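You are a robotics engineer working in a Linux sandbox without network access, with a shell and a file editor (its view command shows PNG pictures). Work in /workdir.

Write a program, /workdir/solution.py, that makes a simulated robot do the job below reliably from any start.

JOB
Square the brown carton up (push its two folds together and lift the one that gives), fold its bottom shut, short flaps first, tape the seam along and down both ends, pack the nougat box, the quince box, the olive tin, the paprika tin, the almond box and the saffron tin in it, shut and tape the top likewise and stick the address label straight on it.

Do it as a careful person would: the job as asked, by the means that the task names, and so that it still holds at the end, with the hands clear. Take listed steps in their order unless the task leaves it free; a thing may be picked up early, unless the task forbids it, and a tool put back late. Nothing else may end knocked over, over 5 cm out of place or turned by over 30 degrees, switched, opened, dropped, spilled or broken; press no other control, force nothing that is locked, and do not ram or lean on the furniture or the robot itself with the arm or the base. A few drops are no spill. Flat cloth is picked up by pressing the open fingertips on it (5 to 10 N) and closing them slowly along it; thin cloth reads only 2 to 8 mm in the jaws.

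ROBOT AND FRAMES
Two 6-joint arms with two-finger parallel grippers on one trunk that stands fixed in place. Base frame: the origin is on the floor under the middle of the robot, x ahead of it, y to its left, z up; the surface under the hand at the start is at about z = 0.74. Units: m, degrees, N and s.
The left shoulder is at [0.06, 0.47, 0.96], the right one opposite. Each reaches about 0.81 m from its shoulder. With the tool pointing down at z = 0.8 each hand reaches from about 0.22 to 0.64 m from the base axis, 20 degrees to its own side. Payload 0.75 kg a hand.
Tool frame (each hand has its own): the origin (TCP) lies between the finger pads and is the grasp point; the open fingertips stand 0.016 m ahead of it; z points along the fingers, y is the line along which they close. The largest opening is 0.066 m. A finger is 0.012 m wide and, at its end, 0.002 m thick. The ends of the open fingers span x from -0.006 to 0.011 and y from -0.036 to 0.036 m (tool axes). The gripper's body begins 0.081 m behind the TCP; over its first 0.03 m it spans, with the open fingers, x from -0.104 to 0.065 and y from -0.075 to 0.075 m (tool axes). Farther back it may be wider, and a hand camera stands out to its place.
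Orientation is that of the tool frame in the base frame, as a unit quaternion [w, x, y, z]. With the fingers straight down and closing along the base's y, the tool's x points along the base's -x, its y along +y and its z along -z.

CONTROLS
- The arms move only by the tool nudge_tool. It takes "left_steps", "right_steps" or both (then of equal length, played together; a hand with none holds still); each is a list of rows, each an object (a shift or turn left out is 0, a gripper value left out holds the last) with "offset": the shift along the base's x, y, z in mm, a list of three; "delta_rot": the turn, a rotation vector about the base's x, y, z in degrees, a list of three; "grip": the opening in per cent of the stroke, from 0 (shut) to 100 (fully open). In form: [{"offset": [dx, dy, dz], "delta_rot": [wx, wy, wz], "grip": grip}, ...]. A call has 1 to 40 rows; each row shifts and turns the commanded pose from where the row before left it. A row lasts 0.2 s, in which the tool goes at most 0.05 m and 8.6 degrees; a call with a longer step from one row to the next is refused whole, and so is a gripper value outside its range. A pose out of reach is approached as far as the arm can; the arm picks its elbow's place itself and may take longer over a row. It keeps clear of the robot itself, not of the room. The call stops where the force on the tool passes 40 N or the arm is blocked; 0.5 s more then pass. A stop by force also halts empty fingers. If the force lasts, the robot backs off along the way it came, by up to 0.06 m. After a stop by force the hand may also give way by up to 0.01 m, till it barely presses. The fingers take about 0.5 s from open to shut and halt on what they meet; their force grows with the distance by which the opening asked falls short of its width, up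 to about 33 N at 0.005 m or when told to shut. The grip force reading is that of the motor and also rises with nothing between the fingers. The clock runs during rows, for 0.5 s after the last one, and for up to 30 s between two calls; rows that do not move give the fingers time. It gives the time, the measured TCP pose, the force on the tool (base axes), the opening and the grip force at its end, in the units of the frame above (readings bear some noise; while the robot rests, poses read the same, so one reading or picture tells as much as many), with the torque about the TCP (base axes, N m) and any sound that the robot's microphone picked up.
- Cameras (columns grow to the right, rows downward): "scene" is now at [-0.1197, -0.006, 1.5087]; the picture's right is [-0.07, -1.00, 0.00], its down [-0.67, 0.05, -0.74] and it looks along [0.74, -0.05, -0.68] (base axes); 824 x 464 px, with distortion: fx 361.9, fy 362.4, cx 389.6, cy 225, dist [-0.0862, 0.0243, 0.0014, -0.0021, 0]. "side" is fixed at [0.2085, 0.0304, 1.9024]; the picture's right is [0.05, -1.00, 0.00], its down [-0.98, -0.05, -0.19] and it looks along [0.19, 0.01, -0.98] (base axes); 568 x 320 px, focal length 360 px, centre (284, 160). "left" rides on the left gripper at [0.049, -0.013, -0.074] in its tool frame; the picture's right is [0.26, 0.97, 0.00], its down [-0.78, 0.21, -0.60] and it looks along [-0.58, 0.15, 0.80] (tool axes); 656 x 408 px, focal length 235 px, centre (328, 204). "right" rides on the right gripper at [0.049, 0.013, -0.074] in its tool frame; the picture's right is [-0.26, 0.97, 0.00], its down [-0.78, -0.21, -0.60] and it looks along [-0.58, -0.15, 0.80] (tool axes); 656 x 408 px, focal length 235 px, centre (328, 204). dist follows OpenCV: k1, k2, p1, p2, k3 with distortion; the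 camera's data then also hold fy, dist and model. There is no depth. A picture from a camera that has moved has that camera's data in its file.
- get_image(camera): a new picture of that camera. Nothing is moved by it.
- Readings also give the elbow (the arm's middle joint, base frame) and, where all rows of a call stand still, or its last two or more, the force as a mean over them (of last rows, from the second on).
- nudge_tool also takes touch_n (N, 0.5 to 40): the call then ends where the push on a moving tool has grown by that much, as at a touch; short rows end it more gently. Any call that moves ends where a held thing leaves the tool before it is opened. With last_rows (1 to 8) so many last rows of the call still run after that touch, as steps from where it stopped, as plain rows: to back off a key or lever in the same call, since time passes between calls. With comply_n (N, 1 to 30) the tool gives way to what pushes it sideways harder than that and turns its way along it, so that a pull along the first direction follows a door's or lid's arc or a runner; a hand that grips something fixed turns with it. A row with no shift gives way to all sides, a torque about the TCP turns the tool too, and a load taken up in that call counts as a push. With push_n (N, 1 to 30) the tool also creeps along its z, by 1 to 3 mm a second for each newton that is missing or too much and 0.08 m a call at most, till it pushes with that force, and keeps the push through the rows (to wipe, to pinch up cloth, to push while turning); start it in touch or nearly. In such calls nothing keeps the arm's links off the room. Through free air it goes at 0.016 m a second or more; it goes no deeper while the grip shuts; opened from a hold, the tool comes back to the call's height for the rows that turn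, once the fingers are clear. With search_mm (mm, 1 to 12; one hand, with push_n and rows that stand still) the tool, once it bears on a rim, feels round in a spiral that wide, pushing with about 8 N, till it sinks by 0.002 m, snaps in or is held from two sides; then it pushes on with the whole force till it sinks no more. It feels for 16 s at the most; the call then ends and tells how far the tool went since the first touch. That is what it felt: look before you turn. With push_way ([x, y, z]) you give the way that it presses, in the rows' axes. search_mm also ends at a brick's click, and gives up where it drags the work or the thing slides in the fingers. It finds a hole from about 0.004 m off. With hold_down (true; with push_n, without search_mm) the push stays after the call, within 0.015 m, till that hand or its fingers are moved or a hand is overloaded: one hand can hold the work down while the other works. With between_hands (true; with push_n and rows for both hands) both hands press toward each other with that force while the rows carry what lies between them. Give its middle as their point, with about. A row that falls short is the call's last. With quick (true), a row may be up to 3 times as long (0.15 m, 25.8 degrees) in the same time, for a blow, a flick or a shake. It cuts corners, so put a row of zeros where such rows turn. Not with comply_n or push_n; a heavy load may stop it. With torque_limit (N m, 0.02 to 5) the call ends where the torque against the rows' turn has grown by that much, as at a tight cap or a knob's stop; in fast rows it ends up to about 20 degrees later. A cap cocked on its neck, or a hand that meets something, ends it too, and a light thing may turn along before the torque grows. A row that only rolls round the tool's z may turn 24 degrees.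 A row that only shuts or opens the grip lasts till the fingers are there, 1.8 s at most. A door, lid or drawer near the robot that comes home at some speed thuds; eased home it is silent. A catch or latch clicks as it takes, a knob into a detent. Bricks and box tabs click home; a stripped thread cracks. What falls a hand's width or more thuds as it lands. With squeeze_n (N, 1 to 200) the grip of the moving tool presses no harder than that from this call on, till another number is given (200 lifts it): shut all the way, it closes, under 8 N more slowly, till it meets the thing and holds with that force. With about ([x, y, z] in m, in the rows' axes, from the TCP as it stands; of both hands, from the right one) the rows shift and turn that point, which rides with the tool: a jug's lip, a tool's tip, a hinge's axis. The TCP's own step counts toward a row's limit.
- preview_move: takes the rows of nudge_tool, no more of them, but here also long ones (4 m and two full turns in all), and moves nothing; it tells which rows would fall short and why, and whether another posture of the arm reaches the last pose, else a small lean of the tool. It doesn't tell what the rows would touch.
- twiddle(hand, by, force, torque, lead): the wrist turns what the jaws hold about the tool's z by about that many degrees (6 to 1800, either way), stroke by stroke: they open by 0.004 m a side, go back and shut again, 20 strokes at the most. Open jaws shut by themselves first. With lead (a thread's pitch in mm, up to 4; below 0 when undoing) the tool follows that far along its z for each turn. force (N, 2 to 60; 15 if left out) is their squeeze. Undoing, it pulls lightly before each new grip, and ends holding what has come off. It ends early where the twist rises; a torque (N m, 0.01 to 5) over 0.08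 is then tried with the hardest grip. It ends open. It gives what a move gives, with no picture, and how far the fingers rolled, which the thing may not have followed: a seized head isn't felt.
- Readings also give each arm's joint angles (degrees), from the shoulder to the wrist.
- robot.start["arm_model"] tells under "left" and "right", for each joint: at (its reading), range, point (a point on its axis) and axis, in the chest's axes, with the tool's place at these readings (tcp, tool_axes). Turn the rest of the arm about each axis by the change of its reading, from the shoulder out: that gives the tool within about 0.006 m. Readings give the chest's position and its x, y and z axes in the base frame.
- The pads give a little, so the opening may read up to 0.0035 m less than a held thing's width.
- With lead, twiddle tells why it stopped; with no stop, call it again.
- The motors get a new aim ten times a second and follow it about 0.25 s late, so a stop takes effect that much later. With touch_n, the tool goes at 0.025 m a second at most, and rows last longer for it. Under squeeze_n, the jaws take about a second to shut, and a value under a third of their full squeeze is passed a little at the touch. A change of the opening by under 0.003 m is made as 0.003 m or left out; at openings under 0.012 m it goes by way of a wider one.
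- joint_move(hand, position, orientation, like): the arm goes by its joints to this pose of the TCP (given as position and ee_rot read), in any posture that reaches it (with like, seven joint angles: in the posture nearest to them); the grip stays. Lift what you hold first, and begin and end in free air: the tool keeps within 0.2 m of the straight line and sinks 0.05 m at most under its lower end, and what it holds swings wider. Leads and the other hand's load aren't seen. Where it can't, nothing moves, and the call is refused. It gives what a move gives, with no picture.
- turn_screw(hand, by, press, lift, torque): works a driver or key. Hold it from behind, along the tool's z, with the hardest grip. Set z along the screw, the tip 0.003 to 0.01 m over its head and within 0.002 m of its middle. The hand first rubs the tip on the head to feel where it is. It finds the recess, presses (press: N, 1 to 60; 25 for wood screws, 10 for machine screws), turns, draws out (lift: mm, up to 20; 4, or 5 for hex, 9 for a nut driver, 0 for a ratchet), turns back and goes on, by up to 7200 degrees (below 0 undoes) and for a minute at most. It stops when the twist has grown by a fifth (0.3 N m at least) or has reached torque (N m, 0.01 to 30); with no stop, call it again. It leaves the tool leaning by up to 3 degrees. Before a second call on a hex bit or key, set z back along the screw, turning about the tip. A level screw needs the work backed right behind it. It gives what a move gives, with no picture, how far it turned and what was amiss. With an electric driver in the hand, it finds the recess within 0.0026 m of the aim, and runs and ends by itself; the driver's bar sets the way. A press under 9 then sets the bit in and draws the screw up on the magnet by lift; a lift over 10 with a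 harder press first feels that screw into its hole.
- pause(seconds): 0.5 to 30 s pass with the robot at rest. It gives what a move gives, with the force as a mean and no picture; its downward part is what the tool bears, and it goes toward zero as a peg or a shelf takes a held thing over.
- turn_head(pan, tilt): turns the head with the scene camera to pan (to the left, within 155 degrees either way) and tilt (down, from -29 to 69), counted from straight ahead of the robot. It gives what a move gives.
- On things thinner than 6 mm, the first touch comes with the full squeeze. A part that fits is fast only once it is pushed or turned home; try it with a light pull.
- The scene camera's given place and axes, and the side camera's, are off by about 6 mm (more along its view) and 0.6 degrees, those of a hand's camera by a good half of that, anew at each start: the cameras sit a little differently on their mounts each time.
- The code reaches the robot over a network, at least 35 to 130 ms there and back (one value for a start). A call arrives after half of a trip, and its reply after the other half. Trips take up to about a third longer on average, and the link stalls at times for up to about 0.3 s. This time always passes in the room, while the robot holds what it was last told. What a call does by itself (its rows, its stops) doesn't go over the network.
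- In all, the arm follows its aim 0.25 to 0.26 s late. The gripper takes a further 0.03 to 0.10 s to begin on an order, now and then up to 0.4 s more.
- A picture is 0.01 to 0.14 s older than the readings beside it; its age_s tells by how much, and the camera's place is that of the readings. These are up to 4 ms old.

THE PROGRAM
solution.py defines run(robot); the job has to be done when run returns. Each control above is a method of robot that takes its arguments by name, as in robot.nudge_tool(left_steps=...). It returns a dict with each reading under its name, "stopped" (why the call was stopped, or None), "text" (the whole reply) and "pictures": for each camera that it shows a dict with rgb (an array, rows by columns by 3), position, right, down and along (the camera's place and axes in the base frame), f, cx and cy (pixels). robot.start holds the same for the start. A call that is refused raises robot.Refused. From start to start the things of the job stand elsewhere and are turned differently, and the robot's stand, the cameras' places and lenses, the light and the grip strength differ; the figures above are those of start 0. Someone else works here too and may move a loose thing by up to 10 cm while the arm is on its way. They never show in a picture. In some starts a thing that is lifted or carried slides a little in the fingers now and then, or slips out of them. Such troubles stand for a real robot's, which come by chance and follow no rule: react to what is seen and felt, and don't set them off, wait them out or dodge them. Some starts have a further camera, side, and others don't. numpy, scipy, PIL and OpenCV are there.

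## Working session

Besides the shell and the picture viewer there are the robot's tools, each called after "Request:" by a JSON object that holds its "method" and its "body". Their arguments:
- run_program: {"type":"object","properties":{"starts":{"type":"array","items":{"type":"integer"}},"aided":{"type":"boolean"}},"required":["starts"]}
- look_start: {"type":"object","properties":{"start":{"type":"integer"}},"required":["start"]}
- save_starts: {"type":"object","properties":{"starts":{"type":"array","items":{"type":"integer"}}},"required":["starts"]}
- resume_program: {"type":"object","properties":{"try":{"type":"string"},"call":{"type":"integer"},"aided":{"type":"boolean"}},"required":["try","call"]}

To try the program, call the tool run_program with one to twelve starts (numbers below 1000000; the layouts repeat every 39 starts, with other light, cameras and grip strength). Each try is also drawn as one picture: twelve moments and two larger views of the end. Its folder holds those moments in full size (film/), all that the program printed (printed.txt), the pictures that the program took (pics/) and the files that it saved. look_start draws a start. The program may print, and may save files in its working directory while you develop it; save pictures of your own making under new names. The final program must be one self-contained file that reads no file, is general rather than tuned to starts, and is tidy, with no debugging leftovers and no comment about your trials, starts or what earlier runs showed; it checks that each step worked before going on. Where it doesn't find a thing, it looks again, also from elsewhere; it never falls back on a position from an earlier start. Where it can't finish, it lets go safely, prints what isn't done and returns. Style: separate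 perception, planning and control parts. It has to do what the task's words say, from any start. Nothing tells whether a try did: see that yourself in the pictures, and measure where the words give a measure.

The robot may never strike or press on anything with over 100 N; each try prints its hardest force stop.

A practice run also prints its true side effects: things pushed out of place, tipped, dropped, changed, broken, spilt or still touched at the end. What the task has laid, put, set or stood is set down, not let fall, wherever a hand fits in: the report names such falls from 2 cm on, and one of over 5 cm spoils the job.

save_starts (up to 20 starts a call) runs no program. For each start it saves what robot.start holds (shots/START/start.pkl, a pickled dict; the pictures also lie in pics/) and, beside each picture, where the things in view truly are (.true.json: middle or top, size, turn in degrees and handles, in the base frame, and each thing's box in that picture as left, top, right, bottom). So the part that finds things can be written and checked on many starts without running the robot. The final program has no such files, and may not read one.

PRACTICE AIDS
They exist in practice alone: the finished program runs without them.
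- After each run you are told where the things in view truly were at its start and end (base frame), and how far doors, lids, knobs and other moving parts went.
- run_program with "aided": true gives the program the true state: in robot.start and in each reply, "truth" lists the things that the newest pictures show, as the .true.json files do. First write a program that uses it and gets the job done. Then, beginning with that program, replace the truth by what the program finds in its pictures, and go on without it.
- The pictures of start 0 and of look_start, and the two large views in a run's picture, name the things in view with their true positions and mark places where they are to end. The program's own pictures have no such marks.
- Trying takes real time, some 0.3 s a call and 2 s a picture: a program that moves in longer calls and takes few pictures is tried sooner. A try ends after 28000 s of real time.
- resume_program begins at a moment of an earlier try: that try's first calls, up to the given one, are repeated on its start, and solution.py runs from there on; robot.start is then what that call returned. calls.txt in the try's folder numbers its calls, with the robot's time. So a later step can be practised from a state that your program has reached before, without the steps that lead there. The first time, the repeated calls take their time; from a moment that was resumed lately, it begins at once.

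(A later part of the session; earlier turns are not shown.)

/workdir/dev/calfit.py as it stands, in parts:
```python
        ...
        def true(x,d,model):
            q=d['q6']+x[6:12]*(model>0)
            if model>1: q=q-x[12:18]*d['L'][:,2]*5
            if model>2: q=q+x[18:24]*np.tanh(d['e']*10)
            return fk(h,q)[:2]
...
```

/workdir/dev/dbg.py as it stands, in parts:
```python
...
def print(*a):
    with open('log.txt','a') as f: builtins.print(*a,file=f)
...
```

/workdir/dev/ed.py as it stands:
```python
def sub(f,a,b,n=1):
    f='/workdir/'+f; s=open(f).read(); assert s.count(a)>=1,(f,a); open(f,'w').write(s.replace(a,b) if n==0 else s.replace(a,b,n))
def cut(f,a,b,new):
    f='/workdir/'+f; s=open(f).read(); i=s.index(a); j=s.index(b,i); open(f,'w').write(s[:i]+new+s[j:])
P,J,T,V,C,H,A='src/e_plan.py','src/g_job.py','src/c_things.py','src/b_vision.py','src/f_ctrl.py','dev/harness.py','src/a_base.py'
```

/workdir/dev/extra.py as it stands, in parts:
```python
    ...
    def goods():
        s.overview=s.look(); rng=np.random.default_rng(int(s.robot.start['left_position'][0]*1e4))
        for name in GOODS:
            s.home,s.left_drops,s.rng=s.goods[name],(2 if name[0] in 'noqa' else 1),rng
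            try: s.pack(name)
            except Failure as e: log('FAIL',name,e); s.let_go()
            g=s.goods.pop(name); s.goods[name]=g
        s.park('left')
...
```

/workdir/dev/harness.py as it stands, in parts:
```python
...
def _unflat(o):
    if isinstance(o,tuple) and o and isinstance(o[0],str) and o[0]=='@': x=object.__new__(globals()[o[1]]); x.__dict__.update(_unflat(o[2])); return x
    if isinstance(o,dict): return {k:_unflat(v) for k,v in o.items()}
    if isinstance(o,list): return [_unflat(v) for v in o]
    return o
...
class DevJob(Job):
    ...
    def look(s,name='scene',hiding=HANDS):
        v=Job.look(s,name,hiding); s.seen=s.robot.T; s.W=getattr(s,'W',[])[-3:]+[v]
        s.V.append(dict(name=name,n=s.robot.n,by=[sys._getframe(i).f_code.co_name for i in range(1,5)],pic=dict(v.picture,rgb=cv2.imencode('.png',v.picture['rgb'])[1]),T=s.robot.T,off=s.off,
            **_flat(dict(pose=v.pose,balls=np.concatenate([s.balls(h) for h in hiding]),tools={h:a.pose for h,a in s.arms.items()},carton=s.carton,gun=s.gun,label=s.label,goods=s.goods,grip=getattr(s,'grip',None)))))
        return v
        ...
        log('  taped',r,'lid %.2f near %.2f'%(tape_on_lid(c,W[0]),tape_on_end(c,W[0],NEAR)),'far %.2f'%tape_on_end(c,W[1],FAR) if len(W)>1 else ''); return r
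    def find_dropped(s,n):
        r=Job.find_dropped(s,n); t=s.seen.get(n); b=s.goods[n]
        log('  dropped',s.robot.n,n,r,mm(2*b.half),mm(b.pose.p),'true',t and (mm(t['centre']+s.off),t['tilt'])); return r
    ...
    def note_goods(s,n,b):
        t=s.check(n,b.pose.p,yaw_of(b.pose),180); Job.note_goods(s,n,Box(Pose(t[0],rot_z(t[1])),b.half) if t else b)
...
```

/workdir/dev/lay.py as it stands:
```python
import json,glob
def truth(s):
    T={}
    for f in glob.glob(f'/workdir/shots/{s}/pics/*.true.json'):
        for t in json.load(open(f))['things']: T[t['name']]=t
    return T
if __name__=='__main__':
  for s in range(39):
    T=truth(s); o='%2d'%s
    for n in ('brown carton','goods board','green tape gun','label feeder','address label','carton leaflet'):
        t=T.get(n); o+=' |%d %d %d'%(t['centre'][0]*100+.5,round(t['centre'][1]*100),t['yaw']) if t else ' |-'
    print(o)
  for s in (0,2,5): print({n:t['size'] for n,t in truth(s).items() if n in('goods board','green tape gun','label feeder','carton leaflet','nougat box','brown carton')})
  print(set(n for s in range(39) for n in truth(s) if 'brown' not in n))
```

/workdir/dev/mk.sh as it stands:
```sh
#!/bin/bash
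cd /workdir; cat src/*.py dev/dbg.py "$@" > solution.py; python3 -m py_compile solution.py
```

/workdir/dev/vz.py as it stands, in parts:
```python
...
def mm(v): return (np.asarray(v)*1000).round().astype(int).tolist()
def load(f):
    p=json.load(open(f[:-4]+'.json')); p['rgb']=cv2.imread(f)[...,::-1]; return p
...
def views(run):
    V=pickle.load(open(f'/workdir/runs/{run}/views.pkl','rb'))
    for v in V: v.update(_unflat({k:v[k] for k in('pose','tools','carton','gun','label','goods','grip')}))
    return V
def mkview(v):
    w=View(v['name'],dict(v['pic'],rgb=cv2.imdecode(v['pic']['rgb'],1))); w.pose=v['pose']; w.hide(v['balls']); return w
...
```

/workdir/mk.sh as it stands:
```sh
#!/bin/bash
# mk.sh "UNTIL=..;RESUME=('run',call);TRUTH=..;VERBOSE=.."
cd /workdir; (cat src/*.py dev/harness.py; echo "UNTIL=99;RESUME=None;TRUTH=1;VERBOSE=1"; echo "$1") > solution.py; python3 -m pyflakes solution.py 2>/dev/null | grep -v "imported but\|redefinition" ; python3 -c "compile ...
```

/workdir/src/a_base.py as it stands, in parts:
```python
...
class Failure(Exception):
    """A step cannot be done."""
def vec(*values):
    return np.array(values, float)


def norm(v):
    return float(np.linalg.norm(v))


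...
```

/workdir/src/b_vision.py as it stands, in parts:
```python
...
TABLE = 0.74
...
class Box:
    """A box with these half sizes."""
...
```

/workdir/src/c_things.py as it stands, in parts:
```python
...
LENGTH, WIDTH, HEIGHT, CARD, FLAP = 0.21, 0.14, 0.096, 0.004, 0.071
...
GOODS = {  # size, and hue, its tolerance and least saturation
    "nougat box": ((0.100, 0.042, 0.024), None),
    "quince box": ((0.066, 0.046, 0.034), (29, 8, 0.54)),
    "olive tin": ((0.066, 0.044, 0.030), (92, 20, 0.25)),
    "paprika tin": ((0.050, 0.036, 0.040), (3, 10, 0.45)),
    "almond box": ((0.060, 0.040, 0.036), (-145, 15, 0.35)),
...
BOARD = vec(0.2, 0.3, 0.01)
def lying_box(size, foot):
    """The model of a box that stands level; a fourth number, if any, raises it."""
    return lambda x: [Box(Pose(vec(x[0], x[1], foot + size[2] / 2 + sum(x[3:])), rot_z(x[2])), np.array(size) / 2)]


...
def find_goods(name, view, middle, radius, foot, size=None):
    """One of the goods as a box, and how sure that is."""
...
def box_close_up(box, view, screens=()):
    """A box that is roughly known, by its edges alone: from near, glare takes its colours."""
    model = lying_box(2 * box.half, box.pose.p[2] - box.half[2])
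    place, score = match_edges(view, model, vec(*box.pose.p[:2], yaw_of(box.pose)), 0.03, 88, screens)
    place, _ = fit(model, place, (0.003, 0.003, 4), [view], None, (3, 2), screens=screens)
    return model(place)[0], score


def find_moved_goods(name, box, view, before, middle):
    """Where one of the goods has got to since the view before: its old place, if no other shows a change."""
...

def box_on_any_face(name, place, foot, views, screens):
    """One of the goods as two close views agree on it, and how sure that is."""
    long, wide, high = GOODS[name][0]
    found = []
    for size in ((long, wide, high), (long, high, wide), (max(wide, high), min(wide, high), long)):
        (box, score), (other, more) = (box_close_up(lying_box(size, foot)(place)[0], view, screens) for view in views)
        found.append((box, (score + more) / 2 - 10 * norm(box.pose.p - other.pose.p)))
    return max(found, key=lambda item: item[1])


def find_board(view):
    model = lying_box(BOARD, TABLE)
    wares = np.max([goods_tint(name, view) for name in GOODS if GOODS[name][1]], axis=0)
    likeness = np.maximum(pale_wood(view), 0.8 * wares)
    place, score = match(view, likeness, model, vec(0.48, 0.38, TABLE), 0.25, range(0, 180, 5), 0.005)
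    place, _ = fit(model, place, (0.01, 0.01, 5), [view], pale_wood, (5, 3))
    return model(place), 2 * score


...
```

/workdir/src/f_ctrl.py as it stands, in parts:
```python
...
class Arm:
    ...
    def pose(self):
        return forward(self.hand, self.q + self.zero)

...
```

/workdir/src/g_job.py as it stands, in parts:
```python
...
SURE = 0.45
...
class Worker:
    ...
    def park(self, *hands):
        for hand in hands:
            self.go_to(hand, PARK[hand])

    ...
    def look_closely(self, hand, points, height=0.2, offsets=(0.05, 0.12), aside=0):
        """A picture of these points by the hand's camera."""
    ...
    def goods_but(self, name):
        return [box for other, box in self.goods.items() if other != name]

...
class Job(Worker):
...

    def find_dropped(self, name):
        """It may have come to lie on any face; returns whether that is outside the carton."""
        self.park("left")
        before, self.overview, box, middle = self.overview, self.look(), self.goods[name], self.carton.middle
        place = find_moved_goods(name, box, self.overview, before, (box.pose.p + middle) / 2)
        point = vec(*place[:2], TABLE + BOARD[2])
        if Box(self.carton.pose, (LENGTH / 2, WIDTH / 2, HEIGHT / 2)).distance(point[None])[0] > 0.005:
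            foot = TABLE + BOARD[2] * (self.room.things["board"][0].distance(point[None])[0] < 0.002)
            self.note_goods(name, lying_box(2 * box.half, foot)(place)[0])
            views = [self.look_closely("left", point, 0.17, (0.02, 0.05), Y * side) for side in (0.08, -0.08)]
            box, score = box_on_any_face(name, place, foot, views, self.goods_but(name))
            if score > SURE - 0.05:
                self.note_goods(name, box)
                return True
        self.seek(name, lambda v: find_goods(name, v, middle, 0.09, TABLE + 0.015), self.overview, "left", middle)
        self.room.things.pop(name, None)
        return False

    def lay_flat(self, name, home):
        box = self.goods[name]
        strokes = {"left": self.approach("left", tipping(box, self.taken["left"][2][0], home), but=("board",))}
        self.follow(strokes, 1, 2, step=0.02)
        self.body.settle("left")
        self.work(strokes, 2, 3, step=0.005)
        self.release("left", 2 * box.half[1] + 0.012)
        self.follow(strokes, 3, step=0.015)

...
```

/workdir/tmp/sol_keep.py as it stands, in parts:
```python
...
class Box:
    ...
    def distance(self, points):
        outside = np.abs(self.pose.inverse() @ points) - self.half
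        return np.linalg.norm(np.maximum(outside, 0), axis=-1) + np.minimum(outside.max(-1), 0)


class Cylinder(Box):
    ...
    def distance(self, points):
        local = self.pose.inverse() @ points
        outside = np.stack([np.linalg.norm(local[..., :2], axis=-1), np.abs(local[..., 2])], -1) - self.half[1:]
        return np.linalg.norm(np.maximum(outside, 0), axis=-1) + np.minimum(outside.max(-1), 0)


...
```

View /workdir/tmp/a.png

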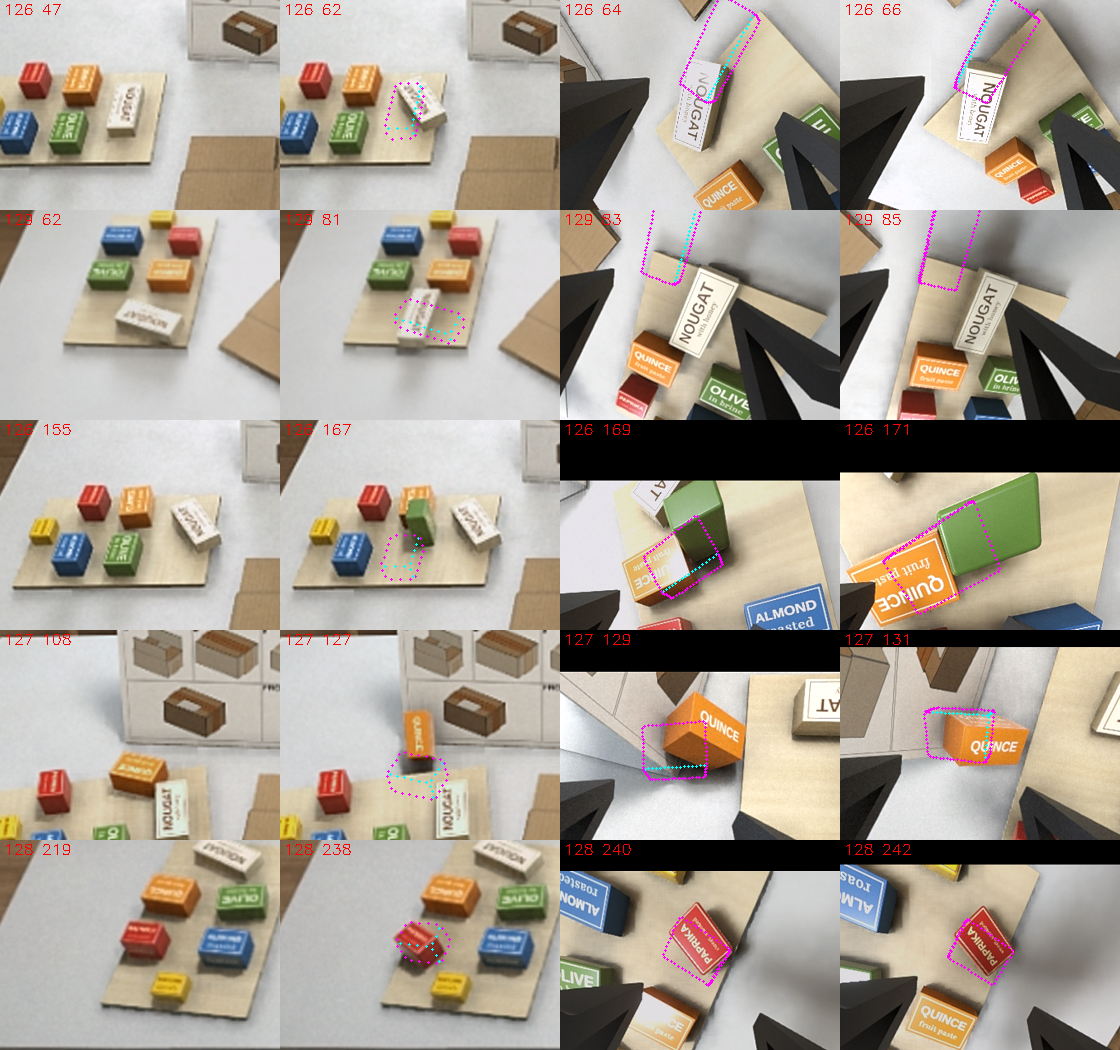

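```bash
cd /workdir && export PYTHONPATH=dev:tmp:$PYTHONPATH OMP_NUM_THREADS=1 && cat > tmp/m9.py <<'E'
from vz import *
from multiprocessing import Pool
def cases(r):
    V=views(r); S=pickle.load(open(f'runs/{r}/snaps.pkl','rb')); room=_unflat(S[sorted(S)[1]])['room']; o=[]
    for i,v in enumerate(V):
        if v['by'][0]=='find_dropped' and v['name']=='scene' and len(V)>i+2 and V[i+2]['by'][1]=='find_dropped':
            b=[w for w in V[:i] if w['name']=='scene' and w['by'][0] in('find_dropped','goods','_stow','pack_all')][-1]
            ch=[n for n in v['goods'] if norm(v['goods'][n].pose.p-V[i+1]['goods'][n].pose.p)>1e-9]
            if ch and ch[0] in v['T']: o.append((r,ch[0],b,v,V[i+1],V[i+2],room.things['board'][0]))
    return o
def one(r):
    out=[]
    for r,name,b,v,c1,c2,board in cases(r):
        t=v['T'][name]; true=vec(*t['centre'])+v['off']; ov,bf,W=mkview(v),mkview(b),[mkview(c1),mkview(c2)]; box=v['goods'][name]; scr=[x for n,x in v['goods'].items() if n!=name]
        place=find_moved_goods(name,box,ov,bf,(box.pose.p+v['carton'].middle)/2)
        got,score=box_on_any_face(name,place,board,ov,W,scr); d=got.pose.p-true
        ok=norm(d[:2])<.006 and abs(d[2])<.0045
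        out.append((ok,score,'%s %d %s rough %s d %s %s s%.2f'%(r[9:],v['n'],name[:6],mm(place[:2]-true[:2]),mm(d),mm(2*got.half),score)))
    return out
if __name__=='__main__':
    L=sum(Pool().map(one,[os.path.basename(d) for d in glob.glob('runs/106_*')]+['096_start97','104_start122','101_start102','101_start110'],1),[])
    print(len(L),'good scores',np.sort([s for ok,s,_ in L if ok]).round(2)[:12].tolist())
    for ok,s,t in L:
        if not ok or s<.4: print(ok,t)
E
cat > tmp/e5.py <<'E'
from ed import *
cut(T,'def box_on_any_face(','def find_board(','''def foot_at(place, board):
    """The height of what a thing stands on there."""
    return TABLE + BOARD[2] * (board.distance(vec(*place[:2], TABLE + BOARD[2])[None])[0] < 0.002)


def box_on_any_face(name, place, board, overview, views, screens):
    """One of the goods that lies about here, as two close views agree on it, and how sure that is."""
    long, wide, high = GOODS[name][0]
    found = []
    for size in ((long, wide, high), (long, high, wide), (max(wide, high), min(wide, high), long)):
        rough = find_goods(name, overview, place, 0.08, foot_at(place, board), size)[0].pose.p
        for x in (place, vec(*rough[:2], 0))[:1 + (norm(rough[:2] - place[:2]) > 0.012)]:
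            (box, score), (other, more) = (box_close_up(lying_box(size, foot_at(x, board))(x)[0], view, screens) for view in views)
            found.append((box, (score + more) / 2 - 10 * norm(box.pose.p - other.pose.p)))
    return max(found, key=lambda item: item[1])


''')
E
python tmp/e5.py; time python tmp/m9.py
```

```text
multiprocessing.pool.RemoteTraceback: 
"""
Traceback (most recent call last):
  File "/workdir/tmp/m9.py", line 13, in one
    for r,name,b,v,c1,c2,board in cases(r):
                                  ~~~~~^^^
  File "/workdir/tmp/m9.py", line 4, in cases
    V=views(r); S=pickle.load(open(f'runs/{r}/snaps.pkl','rb')); room=_unflat(S[sorted(S)[1]])['room']; o=[]
                                                                      ^^^^^^^
NameError: name '_unflat' is not defined
"""

The above exception was the direct cause of the following exception:

Traceback (most recent call last):
  File "/workdir/tmp/m9.py", line 21, in <module>
    L=sum(Pool().map(one,[os.path.basename(d) for d in glob.glob('runs/106_*')]+['096_start97','104_start122','101_start102','101_start110'],1),[])
          ~~~~~~~~~~^^^^^^^^^^^^^^^^^^^^^^^^^^^^^^^^^^^^^^^^^^^^^^^^^^^^^^^^^^^^^^^^^^^^^^^^^^^^^^^^^^^^^^^^^^^^^^^^^^^^^^^^^^^^^^^^^^^^^^^^^^^
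NameError: name '_unflat' is not defined

real	0m1.198s
user	0m0.676s
sys	0m0.330s
```

```bash
cd /workdir && export PYTHONPATH=dev:tmp:$PYTHONPATH OMP_NUM_THREADS=1 && sed -i 's/room=_unflat(S\[sorted(S)\[1\]\])/room=snap(r,sorted(S)[1])/' tmp/m9.py && time python tmp/m9.py
```

```text
57 good scores [0.56, 0.56, 0.58, 0.6, 0.61, 0.63, 0.63, 0.64, 0.65, 0.66, 0.67, 0.68]
False 129 157 olive  rough [9, 14] d [-9, 6, 7] [66, 30, 44] s0.56
False 127 127 quince rough [25, 13] d [-16, 2, -6] [46, 34, 66] s0.33
False 127 146 olive  rough [0, 2] d [-7, 4, 0] [66, 44, 30] s0.64
False 126 167 olive  rough [28, 17] d [56, 22, -18] [66, 44, 30] s0.79
False 128 200 olive  rough [10, 3] d [-3, 7, 0] [66, 44, 30] s0.65
False 128 238 paprik rough [8, 0] d [-6, 17, 5] [40, 36, 50] s0.58
False 128 377 saffro rough [-3, 1] d [-9, 5, 0] [42, 34, 24] s0.68
real	3m33.498s
user	6m47.531s
sys	0m0.735s
```

```bash
cd /workdir && export PYTHONPATH=dev:tmp:$PYTHONPATH OMP_NUM_THREADS=1 && cat > tmp/e6.py <<'E'
from ed import *
sub(T,'''            found.append((box, (score + more) / 2 - 10 * norm(box.pose.p - other.pose.p)))
''','''            taken = any(screen.distance(box.pose.p[None])[0] < 0.003 for screen in screens)
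            found.append((box, (score + more) / 2 - 10 * norm(box.pose.p - other.pose.p) - 0.3 * taken))
''')
cut(J,'    def find_dropped(','    def lay_flat(','''    def find_dropped(self, name):
        """It may have come to lie on any face; returns whether that is outside the carton."""
        self.park("left")
        before, self.overview, box, middle = self.overview, self.look(), self.goods[name], self.carton.middle
        place, score = find_moved_goods(name, box, self.overview, before, (box.pose.p + middle) / 2), 0
        point, board = vec(*place[:2], TABLE + BOARD[2]), self.room.things["board"][0]
        if Box(self.carton.pose, (LENGTH / 2, WIDTH / 2, HEIGHT / 2)).distance(point[None])[0] > 0.005:
            self.note_goods(name, lying_box(2 * box.half, foot_at(place, board))(place)[0])
            views = [self.look_closely("left", point, 0.17, (0.02, 0.05), Y * side) for side in (0.08, -0.08)]
            box, score = box_on_any_face(name, place, board, self.overview, views, self.goods_but(name))
            self.note_goods(name, box)
        if score < SURE:
            _, inside = find_goods(name, self.look_closely("left", middle, 0.3), middle, 0.09, TABLE + 0.015)
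            if max(score, inside) < SURE / 2:
                raise Failure(f"the {name} is not to be seen")
            if inside > score + 0.1:
                self.room.things.pop(name, None)
                return False
        return True

''')
E
python tmp/e6.py; ./mk.sh "UNTIL=10;RESUME=None;TRUTH=0;VERBOSE=0"; sed -i 's/if leg==.up the far end. and UNTIL<6:/if leg=="up the far end":/; s/or VERBOSE or UNTIL<6: log(.  POP./or VERBOSE: log("  POP"/' dev/harness.py; ./mk.sh "UNTIL=10;RESUME=None;TRUTH=0;VERBOSE=0"; cat dev/lg.sh
```

```text
#!/bin/bash
# compact logs: lg.sh 086
for d in /workdir/runs/$1*; do echo "## $(basename $d)"; grep -v "^ *$\|^Traceback\|^    [a-z(]\|^cpu" $d/log.txt | sed 's/File "solution.py", line [0-9]*, //; s/<run_path>.//; s/^== \([a-z]*\) .* call/=\1/; s/stopped in row//; s/the commanded pose.*measured one//' | awk '/^=/{printf "%s%s ", (p?"":""), $0; p=1; next} {if(p)print ""; p=0; print}END{print ""}' | cut -c1-${2:-170}; done
```

Request:
{"method": "run_program", "body": {"starts": [158,237,161,170,130,132,133,134,135,136,137,152], "aided": true}}

```text
start 158: the program ran to its end; ended at 477 s after 231 calls; force stops 0; side effects: none; picture: runs/107_start158/film.png
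truly, at the start (base frame, m): brown carton middle [0.413, 0.015, 0.742], turned -89.0 degrees; nougat box middle [0.337, 0.191, 0.762], turned 178.0 degrees; brown carton inside top [0.371, 0.014, 0.814], turned -89.0 degrees; quince box middle [0.393, 0.269, 0.767], turned 178.0 degrees; olive tin middle [0.289, 0.273, 0.765], turned 178.0 degrees; paprika tin middle [0.406, 0.348, 0.77], turned 178.0 degrees; almond box middle [0.292, 0.353, 0.768], turned 178.0 degrees; saffron tin middle [0.352, 0.415, 0.762], turned 178.0 degrees; address label middle [0.346, -0.504, 0.815], turned -83.0 degrees; goods board middle [0.341, 0.291, 0.745], turned 178.0 degrees; brown carton back bottom flap middle [0.332, -0.127, 0.751], turned to 0.0 degrees (shut 90.0, open 0.0); brown carton front bottom flap middle [0.329, 0.013, 0.742], turned to -0.0 degrees (shut 90.0, open 0.0); brown carton left bottom flap middle [0.333, 0.048, 0.748], turned to 0.0 degrees (shut 90.0, open 0.0); brown carton back wall middle [0.416, -0.125, 0.751], turned to 178.0 degrees (shut 90.0, open 0.0); brown carton left wall middle [0.412, 0.05, 0.748], turned to 2.0 degrees (shut 90.0, open 0.0); brown carton back top flap middle [0.5, -0.123, 0.751], turned to 0.0 degrees (shut 90.0, open 0.0)
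truly, at the end (base frame, m): nougat box middle [0.337, 0.2, 0.762], turned -180.0 degrees; brown carton inside top [0.367, 0.038, 0.813], turned -89.0 degrees; quince box middle [0.392, 0.276, 0.767], turned 178.0 degrees; olive tin middle [0.288, 0.279, 0.765], turned 178.0 degrees; paprika tin middle [0.404, 0.355, 0.77], turned 178.0 degrees; almond box middle [0.291, 0.359, 0.768], turned 178.0 degrees; saffron tin middle [0.35, 0.421, 0.762], turned 178.0 degrees; address label middle [0.346, -0.504, 0.815], turned -83.0 degrees; label feeder middle [0.383, -0.499, 0.777], turned -83.0 degrees; green tape gun middle [0.371, -0.325, 0.769], turned -11.0 degrees; goods board middle [0.341, 0.298, 0.745], turned 178.0 degrees
truly, parts that move: brown carton back bottom flap turns from 90 (shut) to 0 (open) degrees: 0 at the start, 0 to 0.3 on the way, 0.3 at the end; brown carton front bottom flap turns from 90 (shut) to 0 (open) degrees: -0 at the start, -0 to 0.1 on the way, 0.1 at the end; brown carton left bottom flap turns from 90 (shut) to 0 (open) degrees: 0 at the start, 0 to 0.2 on the way, 0.2 at the end; brown carton back wall turns from 90 (shut) to 0 (open) degrees: 178 at the start, 178 to 178 on the way, 178 at the end; brown carton left wall turns from 90 (shut) to 0 (open) degrees: 2 at the start, 2 to 2.1 on the way, 2 at the end; brown carton back top flap turns from 90 (shut) to 0 (open) degrees: 0 at the start, 0 to 0.4 on the way, 0.4 at the end; brown carton left top flap turns from 90 (shut) to 0 (open) degrees: 0 at the start, 0 to 0.2 on the way, 0.2 at the end; brown carton front top flap turns from 90 (shut) to 0 (open) degrees: -0 at the start, -0 to 0.1 on the way, 0 at the end

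start 237: the program ran to its end; ended at 1483 s after 748 calls; force stops 0; side effects: none; picture: runs/107_start237/film.png
truly, at the start (base frame, m): brown carton middle [0.348, -0.019, 0.742], turned -118.0 degrees; nougat box middle [0.568, 0.365, 0.762], turned -76.0 degrees; brown carton inside top [0.311, 0.001, 0.813], turned -118.0 degrees; quince box middle [0.478, 0.396, 0.767], turned -76.0 degrees; olive tin middle [0.503, 0.295, 0.765], turned -76.0 degrees; paprika tin middle [0.398, 0.386, 0.77], turned -76.0 degrees; almond box middle [0.425, 0.276, 0.768], turned -76.0 degrees; saffron tin middle [0.35, 0.316, 0.762], turned -76.0 degrees; address label middle [0.33, -0.521, 0.815], turned -75.0 degrees; goods board middle [0.471, 0.341, 0.745], turned -76.0 degrees; brown carton back bottom flap middle [0.207, -0.102, 0.751], turned to 0.0 degrees (shut 90.0, open 0.0); brown carton back wall middle [0.281, -0.142, 0.751], turned to 178.0 degrees (shut 90.0, open 0.0); brown carton front bottom flap middle [0.274, 0.021, 0.742], turned to 0.0 degrees (shut 90.0, open 0.0); brown carton left bottom flap middle [0.294, 0.05, 0.748], turned to 0.0 degrees (shut 90.0, open 0.0); brown carton left wall middle [0.364, 0.012, 0.748], turned to 2.0 degrees (shut 90.0, open 0.0); brown carton back top flap middle [0.355, -0.182, 0.751], turned to 0.0 degrees (shut 90.0, open 0.0)
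truly, at the end (base frame, m): brown carton middle [0.335, 0.011, 0.79], turned 34.0 degrees; nougat box middle [0.428, -0.017, 0.759], turned -56.0 degrees; brown carton inside top [0.375, -0.048, 0.748], turned 34.0 degrees; quince box middle [0.397, -0.073, 0.76], turned -67.0 degrees; olive tin middle [0.313, -0.065, 0.762], turned -60.0 degrees; paprika tin middle [0.354, -0.013, 0.763], turned 125.0 degrees; almond box middle [0.391, -0.07, 0.795], turned -55.0 degrees; saffron tin middle [0.355, -0.014, 0.795], turned 124.0 degrees; address label middle [0.395, -0.076, 0.84], turned -53.0 degrees; label feeder middle [0.367, -0.51, 0.777], turned -75.0 degrees; green tape gun middle [0.384, -0.314, 0.769], turned 11.0 degrees; goods board middle [0.472, 0.341, 0.745], turned -76.0 degrees; brown carton left top flap middle [0.317, -0.087, 0.834], turned to 90.0 degrees (shut 90.0, open 0.0)
truly, parts that move: brown carton back bottom flap turns from 90 (shut) to 0 (open) degrees: 0 at the start, -9.5 to 90.4 on the way, 90 at the end; brown carton back wall turns from 90 (shut) to 0 (open) degrees: 178 at the start, 45 to 178 on the way, 91.2 at the end; brown carton front bottom flap turns from 90 (shut) to 0 (open) degrees: 0 at the start, -1.5 to 90.4 on the way, 90 at the end; brown carton left bottom flap turns from 90 (shut) to 0 (open) degrees: 0 at the start, 0 to 141.1 on the way, 89.7 at the end; brown carton left wall turns from 90 (shut) to 0 (open) degrees: 2 at the start, 2 to 135 on the way, 88.8 at the end; brown carton back top flap turns from 90 (shut) to 0 (open) degrees: 0 at the start, -124.2 to 90.9 on the way, 90.3 at the end; brown carton front top flap turns from 90 (shut) to 0 (open) degrees: 0 at the start, -122.5 to 90.7 on the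 way, 90.3 at the end; brown carton left top flap turns from 90 (shut) to 0 (open) degrees: 0 at the start, -2.7 to 138.7 on the way, 90 at the end

start 161: the program ran to its end; ended at 548 s after 251 calls; force stops 0; side effects: none; picture: runs/107_start161/film.png
truly, at the start (base frame, m): brown carton middle [0.439, 0.016, 0.742], turned -106.0 degrees; nougat box middle [0.361, 0.262, 0.762], turned 131.0 degrees; brown carton inside top [0.399, 0.028, 0.813], turned -106.0 degrees; quince box middle [0.455, 0.275, 0.767], turned 131.0 degrees; olive tin middle [0.387, 0.354, 0.765], turned 131.0 degrees; paprika tin middle [0.522, 0.321, 0.77], turned 131.0 degrees; almond box middle [0.447, 0.406, 0.768], turned 131.0 degrees; saffron tin middle [0.533, 0.406, 0.762], turned 131.0 degrees; address label middle [0.38, -0.476, 0.815], turned -87.0 degrees; goods board middle [0.436, 0.328, 0.745], turned 131.0 degrees; brown carton back bottom flap middle [0.32, -0.095, 0.751], turned to 0.0 degrees (shut 90.0, open 0.0); brown carton front bottom flap middle [0.359, 0.039, 0.742], turned to 0.0 degrees (shut 90.0, open 0.0); brown carton left bottom flap middle [0.372, 0.072, 0.748], turned to 0.0 degrees (shut 90.0, open 0.0); brown carton back wall middle [0.401, -0.118, 0.751], turned to 178.0 degrees (shut 90.0, open 0.0); brown carton left wall middle [0.449, 0.05, 0.748], turned to 2.0 degrees (shut 90.0, open 0.0); brown carton back top flap middle [0.481, -0.141, 0.751], turned to 0.0 degrees (shut 90.0, open 0.0)
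truly, at the end (base frame, m): brown carton middle [0.248, 0.052, 0.859], turned -124.0 degrees; nougat box middle [0.361, 0.262, 0.762], turned 131.0 degrees; brown carton inside top [0.308, 0.012, 0.901], turned -124.0 degrees; quince box middle [0.455, 0.276, 0.767], turned 131.0 degrees; olive tin middle [0.387, 0.354, 0.765], turned 131.0 degrees; paprika tin middle [0.522, 0.321, 0.77], turned 131.0 degrees; almond box middle [0.447, 0.407, 0.768], turned 131.0 degrees; saffron tin middle [0.533, 0.406, 0.762], turned 131.0 degrees; address label middle [0.38, -0.476, 0.815], turned -87.0 degrees; label feeder middle [0.418, -0.475, 0.777], turned -87.0 degrees; green tape gun middle [0.41, -0.315, 0.769], turned -10.0 degrees; goods board middle [0.436, 0.328, 0.745], turned 131.0 degrees; brown carton left wall middle [0.366, 0.097, 0.859], turned to 87.2 degrees (shut 90.0, open 0.0); brown carton left bottom flap middle [0.344, 0.069, 0.904], turned to 88.9 degrees (shut 90.0, open 0.0); brown carton right wall middle [0.246, -0.08, 0.859], turned to 87.2 degrees (shut 90.0, open 0.0)
truly, parts that move: brown carton back bottom flap turns from 90 (shut) to 0 (open) degrees: 0 at the start, -19.8 to 2.5 on the way, -4.8 at the end; brown carton front bottom flap turns from 90 (shut) to 0 (open) degrees: 0 at the start, -1.5 to 69.5 on the way, 36.1 at the end; brown carton left bottom flap turns from 90 (shut) to 0 (open) degrees: 0 at the start, 0 to 143.6 on the way, 88.9 at the end; brown carton back wall turns from 90 (shut) to 0 (open) degrees: 178 at the start, 45 to 178 on the way, 92.8 at the end; brown carton left wall turns from 90 (shut) to 0 (open) degrees: 2 at the start, 2 to 135 on the way, 87.2 at the end; brown carton back top flap turns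 from 90 (shut) to 0 (open) degrees: 0 at the start, -1.6 to 1.1 on the way, -1.6 at the end; brown carton left top flap turns from 90 (shut) to 0 (open) degrees: 0 at the start, 0 to 0 on the way, -0 at the end; brown carton front top flap turns from 90 (shut) to 0 (open) degrees: 0 at the start, -0.6 to 1.2 on the way, -0.6 at the end

start 170: the program ran to its end; ended at 394 s after 201 calls; force stops 0; side effects: none; picture: runs/107_start170/film.png
truly, at the start (base frame, m): brown carton middle [0.46, 0.067, 0.742], turned -98.0 degrees; nougat box middle [0.54, 0.489, 0.762], turned -28.0 degrees; brown carton inside top [0.418, 0.073, 0.813], turned -98.0 degrees; quince box middle [0.456, 0.443, 0.767], turned -28.0 degrees; olive tin middle [0.547, 0.394, 0.765], turned -28.0 degrees; paprika tin middle [0.409, 0.378, 0.77], turned -28.0 degrees; almond box middle [0.509, 0.324, 0.768], turned -28.0 degrees; saffron tin middle [0.429, 0.294, 0.762], turned -28.0 degrees; address label middle [0.517, -0.44, 0.815], turned -121.0 degrees; brown carton back bottom flap middle [0.358, -0.06, 0.751], turned to 0.0 degrees (shut 90.0, open 0.0); brown carton front bottom flap middle [0.377, 0.078, 0.742], turned to 0.0 degrees (shut 90.0, open 0.0); goods board middle [0.492, 0.401, 0.745], turned -28.0 degrees; brown carton left bottom flap middle [0.385, 0.113, 0.748], turned to 0.0 degrees (shut 90.0, open 0.0); brown carton back wall middle [0.441, -0.071, 0.751], turned to 178.0 degrees (shut 90.0, open 0.0); brown carton left wall middle [0.465, 0.102, 0.748], turned to 2.0 degrees (shut 90.0, open 0.0); brown carton back top flap middle [0.524, -0.083, 0.751], turned to 0.0 degrees (shut 90.0, open 0.0)
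truly, at the end (base frame, m): nougat box middle [0.54, 0.489, 0.762], turned -28.0 degrees; brown carton inside top [0.358, -0.008, 0.813], turned -97.0 degrees; quince box middle [0.456, 0.443, 0.767], turned -28.0 degrees; olive tin middle [0.547, 0.394, 0.765], turned -28.0 degrees; paprika tin middle [0.409, 0.378, 0.77], turned -28.0 degrees; almond box middle [0.509, 0.324, 0.768], turned -28.0 degrees; saffron tin middle [0.429, 0.294, 0.762], turned -28.0 degrees; address label middle [0.517, -0.44, 0.815], turned -121.0 degrees; label feeder middle [0.55, -0.459, 0.777], turned -121.0 degrees; goods board middle [0.492, 0.401, 0.745], turned -28.0 degrees; brown carton right wall middle [0.38, -0.187, 0.744], turned to 2.0 degrees (shut 90.0, open 0.0); green tape gun middle [0.543, -0.257, 0.769], turned 17.0 degrees; brown carton right top flap middle [0.459, -0.196, 0.744], turned to 0.0 degrees (shut 90.0, open 0.0); brown carton back wall middle [0.384, -0.152, 0.751], turned to 178.0 degrees (shut 90.0, open 0.0)
truly, parts that move: brown carton back bottom flap turns from 90 (shut) to 0 (open) degrees: 0 at the start, 0 to 0 on the way, 0 at the end; brown carton front bottom flap turns from 90 (shut) to 0 (open) degrees: 0 at the start, 0 to 0 on the way, 0 at the end; brown carton left bottom flap turns from 90 (shut) to 0 (open) degrees: 0 at the start, 0 to 0 on the way, 0 at the end; brown carton back wall turns from 90 (shut) to 0 (open) degrees: 178 at the start, 178 to 178 on the way, 178 at the end; brown carton left wall turns from 90 (shut) to 0 (open) degrees: 2 at the start, 2 to 2 on the way, 2 at the end; brown carton back top flap turns from 90 (shut) to 0 (open) degrees: 0 at the start, 0 to 0 on the way, 0 at the end; brown carton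 left top flap turns from 90 (shut) to 0 (open) degrees: 0 at the start, 0 to 0 on the way, 0 at the end; brown carton front top flap turns from 90 (shut) to 0 (open) degrees: 0 at the start, 0 to 0.1 on the way, 0.1 at the end

start 130: the program ran to its end; ended at 1001 s after 513 calls; force stops 0; side effects: none; picture: runs/107_start130/film.png
truly, at the start (base frame, m): brown carton middle [0.432, -0.013, 0.742], turned -77.0 degrees; nougat box middle [0.423, 0.295, 0.762], turned 88.0 degrees; brown carton inside top [0.391, -0.023, 0.813], turned -77.0 degrees; quince box middle [0.501, 0.24, 0.767], turned 88.0 degrees; olive tin middle [0.504, 0.344, 0.765], turned 88.0 degrees; paprika tin middle [0.581, 0.228, 0.77], turned 88.0 degrees; almond box middle [0.584, 0.342, 0.768], turned 88.0 degrees; saffron tin middle [0.646, 0.283, 0.762], turned 88.0 degrees; address label middle [0.498, -0.527, 0.815], turned -108.0 degrees; brown carton left bottom flap middle [0.346, 0.002, 0.748], turned to 0.0 degrees (shut 90.0, open 0.0); brown carton front bottom flap middle [0.35, -0.033, 0.742], turned to 0.0 degrees (shut 90.0, open 0.0); goods board middle [0.523, 0.292, 0.745], turned 88.0 degrees; brown carton back bottom flap middle [0.383, -0.169, 0.751], turned to 0.0 degrees (shut 90.0, open 0.0); brown carton left wall middle [0.424, 0.021, 0.748], turned to 2.0 degrees (shut 90.0, open 0.0); brown carton left top flap middle [0.501, 0.039, 0.748], turned to 0.0 degrees (shut 90.0, open 0.0); brown carton back wall middle [0.464, -0.149, 0.751], turned to 178.0 degrees (shut 90.0, open 0.0)
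truly, at the end (base frame, m): brown carton middle [0.33, 0.037, 0.79], turned 29.0 degrees; nougat box middle [0.418, -0.005, 0.759], turned 119.0 degrees; brown carton inside top [0.365, -0.026, 0.748], turned 29.0 degrees; quince box middle [0.386, -0.053, 0.76], turned 113.0 degrees; olive tin middle [0.301, -0.04, 0.762], turned 120.0 degrees; paprika tin middle [0.351, 0.007, 0.763], turned 116.0 degrees; almond box middle [0.376, -0.047, 0.795], turned -61.0 degrees; saffron tin middle [0.349, 0.006, 0.795], turned 117.0 degrees; address label middle [0.386, -0.06, 0.84], turned -63.0 degrees; label feeder middle [0.535, -0.538, 0.777], turned -108.0 degrees; green tape gun middle [0.508, -0.372, 0.769], turned -1.0 degrees; goods board middle [0.523, 0.292, 0.745], turned 88.0 degrees
truly, parts that move: brown carton left bottom flap turns from 90 (shut) to 0 (open) degrees: 0 at the start, 0 to 140 on the way, 89.7 at the end; brown carton front bottom flap turns from 90 (shut) to 0 (open) degrees: 0 at the start, -1.7 to 90.4 on the way, 90 at the end; brown carton back bottom flap turns from 90 (shut) to 0 (open) degrees: 0 at the start, -10 to 90.4 on the way, 90 at the end; brown carton left wall turns from 90 (shut) to 0 (open) degrees: 2 at the start, 2 to 135 on the way, 89.4 at the end; brown carton left top flap turns from 90 (shut) to 0 (open) degrees: 0 at the start, -1.5 to 139.5 on the way, 91.6 at the end; brown carton back wall turns from 90 (shut) to 0 (open) degrees: 178 at the start, 45 to 178 on the way, 90.6 at the end; brown carton front top flap turns from 90 (shut) to 0 (open) degrees: 0 at the start, -124.8 to 90.5 on the way, 90.4 at the end; brown carton back top flap turns from 90 (shut) to 0 (open) degrees: 0 at the start, -123.3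 to 90.6 on the way, 90.5 at the end

start 132: the program ran to its end; ended at 470 s after 241 calls; force stops 0; side effects: none; picture: runs/107_start132/film.png
truly, at the start (base frame, m): brown carton middle [0.382, 0.17, 0.742], turned -70.0 degrees; nougat box middle [0.626, 0.5, 0.762], turned -95.0 degrees; brown carton inside top [0.343, 0.156, 0.813], turned -70.0 degrees; quince box middle [0.552, 0.559, 0.767], turned -95.0 degrees; olive tin middle [0.542, 0.455, 0.765], turned -95.0 degrees; paprika tin middle [0.473, 0.576, 0.77], turned -95.0 degrees; almond box middle [0.462, 0.463, 0.768], turned -95.0 degrees; saffron tin middle [0.404, 0.526, 0.762], turned -95.0 degrees; address label middle [0.452, -0.326, 0.815], turned -112.0 degrees; brown carton back bottom flap middle [0.351, 0.01, 0.751], turned to 0.0 degrees (shut 90.0, open 0.0); brown carton front bottom flap middle [0.304, 0.142, 0.742], turned to 0.0 degrees (shut 90.0, open 0.0); brown carton back wall middle [0.43, 0.038, 0.751], turned to 178.0 degrees (shut 90.0, open 0.0); brown carton left bottom flap middle [0.295, 0.176, 0.748], turned to 0.0 degrees (shut 90.0, open 0.0); brown carton left wall middle [0.371, 0.203, 0.748], turned to 2.0 degrees (shut 90.0, open 0.0); green tape gun middle [0.423, -0.158, 0.769], turned 2.0 degrees; brown carton back top flap middle [0.509, 0.067, 0.751], turned to 0.0 degrees (shut 90.0, open 0.0)
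truly, at the end (base frame, m): nougat box middle [0.626, 0.5, 0.762], turned -95.0 degrees; brown carton inside top [0.342, 0.155, 0.813], turned -98.0 degrees; quince box middle [0.552, 0.559, 0.767], turned -95.0 degrees; olive tin middle [0.542, 0.455, 0.765], turned -95.0 degrees; paprika tin middle [0.473, 0.576, 0.77], turned -95.0 degrees; almond box middle [0.462, 0.463, 0.768], turned -95.0 degrees; saffron tin middle [0.404, 0.526, 0.762], turned -95.0 degrees; address label middle [0.452, -0.326, 0.815], turned -112.0 degrees; label feeder middle [0.487, -0.34, 0.777], turned -112.0 degrees; goods board middle [0.527, 0.509, 0.745], turned -95.0 degrees; brown carton left bottom flap middle [0.309, 0.195, 0.748], turned to 0.0 degrees (shut 90.0, open 0.0); brown carton left wall middle [0.389, 0.184, 0.748], turned to 2.0 degrees (shut 90.0, open 0.0); green tape gun middle [0.424, -0.194, 0.769], turned 23.0 degrees; brown carton front bottom flap middle [0.301, 0.161, 0.742], turned to 0.0 degrees (shut 90.0, open 0.0); brown carton left top flap middle [0.468, 0.173, 0.748], turned to 0.0 degrees (shut 90.0, open 0.0)
truly, parts that move: brown carton back bottom flap turns from 90 (shut) to 0 (open) degrees: 0 at the start, 0 to 0 on the way, 0 at the end; brown carton front bottom flap turns from 90 (shut) to 0 (open) degrees: 0 at the start, 0 to 0 on the way, 0 at the end; brown carton back wall turns from 90 (shut) to 0 (open) degrees: 178 at the start, 178 to 178 on the way, 178 at the end; brown carton left bottom flap turns from 90 (shut) to 0 (open) degrees: 0 at the start, 0 to 0 on the way, 0 at the end; brown carton left wall turns from 90 (shut) to 0 (open) degrees: 2 at the start, 2 to 2 on the way, 2 at the end; brown carton back top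 flap turns from 90 (shut) to 0 (open) degrees: 0 at the start, 0 to 0 on the way, 0 at the end; brown carton left top flap turns from 90 (shut) to 0 (open) degrees: 0 at the start, 0 to 0 on the way, 0 at the end; brown carton front top flap turns from 90 (shut) to 0 (open) degrees: 0 at the start, 0 to 0 on the way, 0 at the end

start 133: the program ran to its end; ended at 1125 s after 549 calls; force stops 0; side effects: none; picture: runs/107_start133/film.png
truly, at the start (base frame, m): brown carton middle [0.449, 0.137, 0.742], turned -103.0 degrees; nougat box middle [0.313, 0.413, 0.762], turned 88.0 degrees; brown carton inside top [0.408, 0.147, 0.813], turned -103.0 degrees; quince box middle [0.391, 0.359, 0.767], turned 88.0 degrees; olive tin middle [0.394, 0.463, 0.765], turned 88.0 degrees; paprika tin middle [0.471, 0.346, 0.77], turned 88.0 degrees; almond box middle [0.474, 0.46, 0.768], turned 88.0 degrees; saffron tin middle [0.537, 0.401, 0.762], turned 88.0 degrees; address label middle [0.395, -0.37, 0.815], turned -122.0 degrees; brown carton back bottom flap middle [0.335, 0.021, 0.751], turned to 0.0 degrees (shut 90.0, open 0.0); brown carton back wall middle [0.417, 0.001, 0.751], turned to 178.0 degrees (shut 90.0, open 0.0); brown carton front bottom flap middle [0.368, 0.157, 0.742], turned to 0.0 degrees (shut 90.0, open 0.0); brown carton left bottom flap middle [0.38, 0.19, 0.748], turned to 0.0 degrees (shut 90.0, open 0.0); brown carton back top flap middle [0.498, -0.018, 0.751], turned to 0.0 degrees (shut 90.0, open 0.0); goods board middle [0.413, 0.41, 0.745], turned 88.0 degrees; brown carton left wall middle [0.457, 0.172, 0.748], turned to 2.0 degrees (shut 90.0, open 0.0)
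truly, at the end (base frame, m): brown carton middle [0.353, 0.034, 0.79], turned 28.0 degrees; nougat box middle [0.441, -0.007, 0.759], turned -64.0 degrees; quince box middle [0.401, -0.061, 0.76], turned 121.0 degrees; olive tin middle [0.332, -0.026, 0.762], turned 123.0 degrees; paprika tin middle [0.376, 0.007, 0.763], turned -63.0 degrees; almond box middle [0.399, -0.055, 0.795], turned -62.0 degrees; saffron tin middle [0.37, 0.006, 0.795], turned -62.0 degrees; address label middle [0.404, -0.059, 0.84], turned -61.0 degrees; label feeder middle [0.427, -0.39, 0.777], turned -122.0 degrees; goods board middle [0.413, 0.41, 0.745], turned 88.0 degrees; green tape gun middle [0.418, -0.225, 0.769], turned 6.0 degrees
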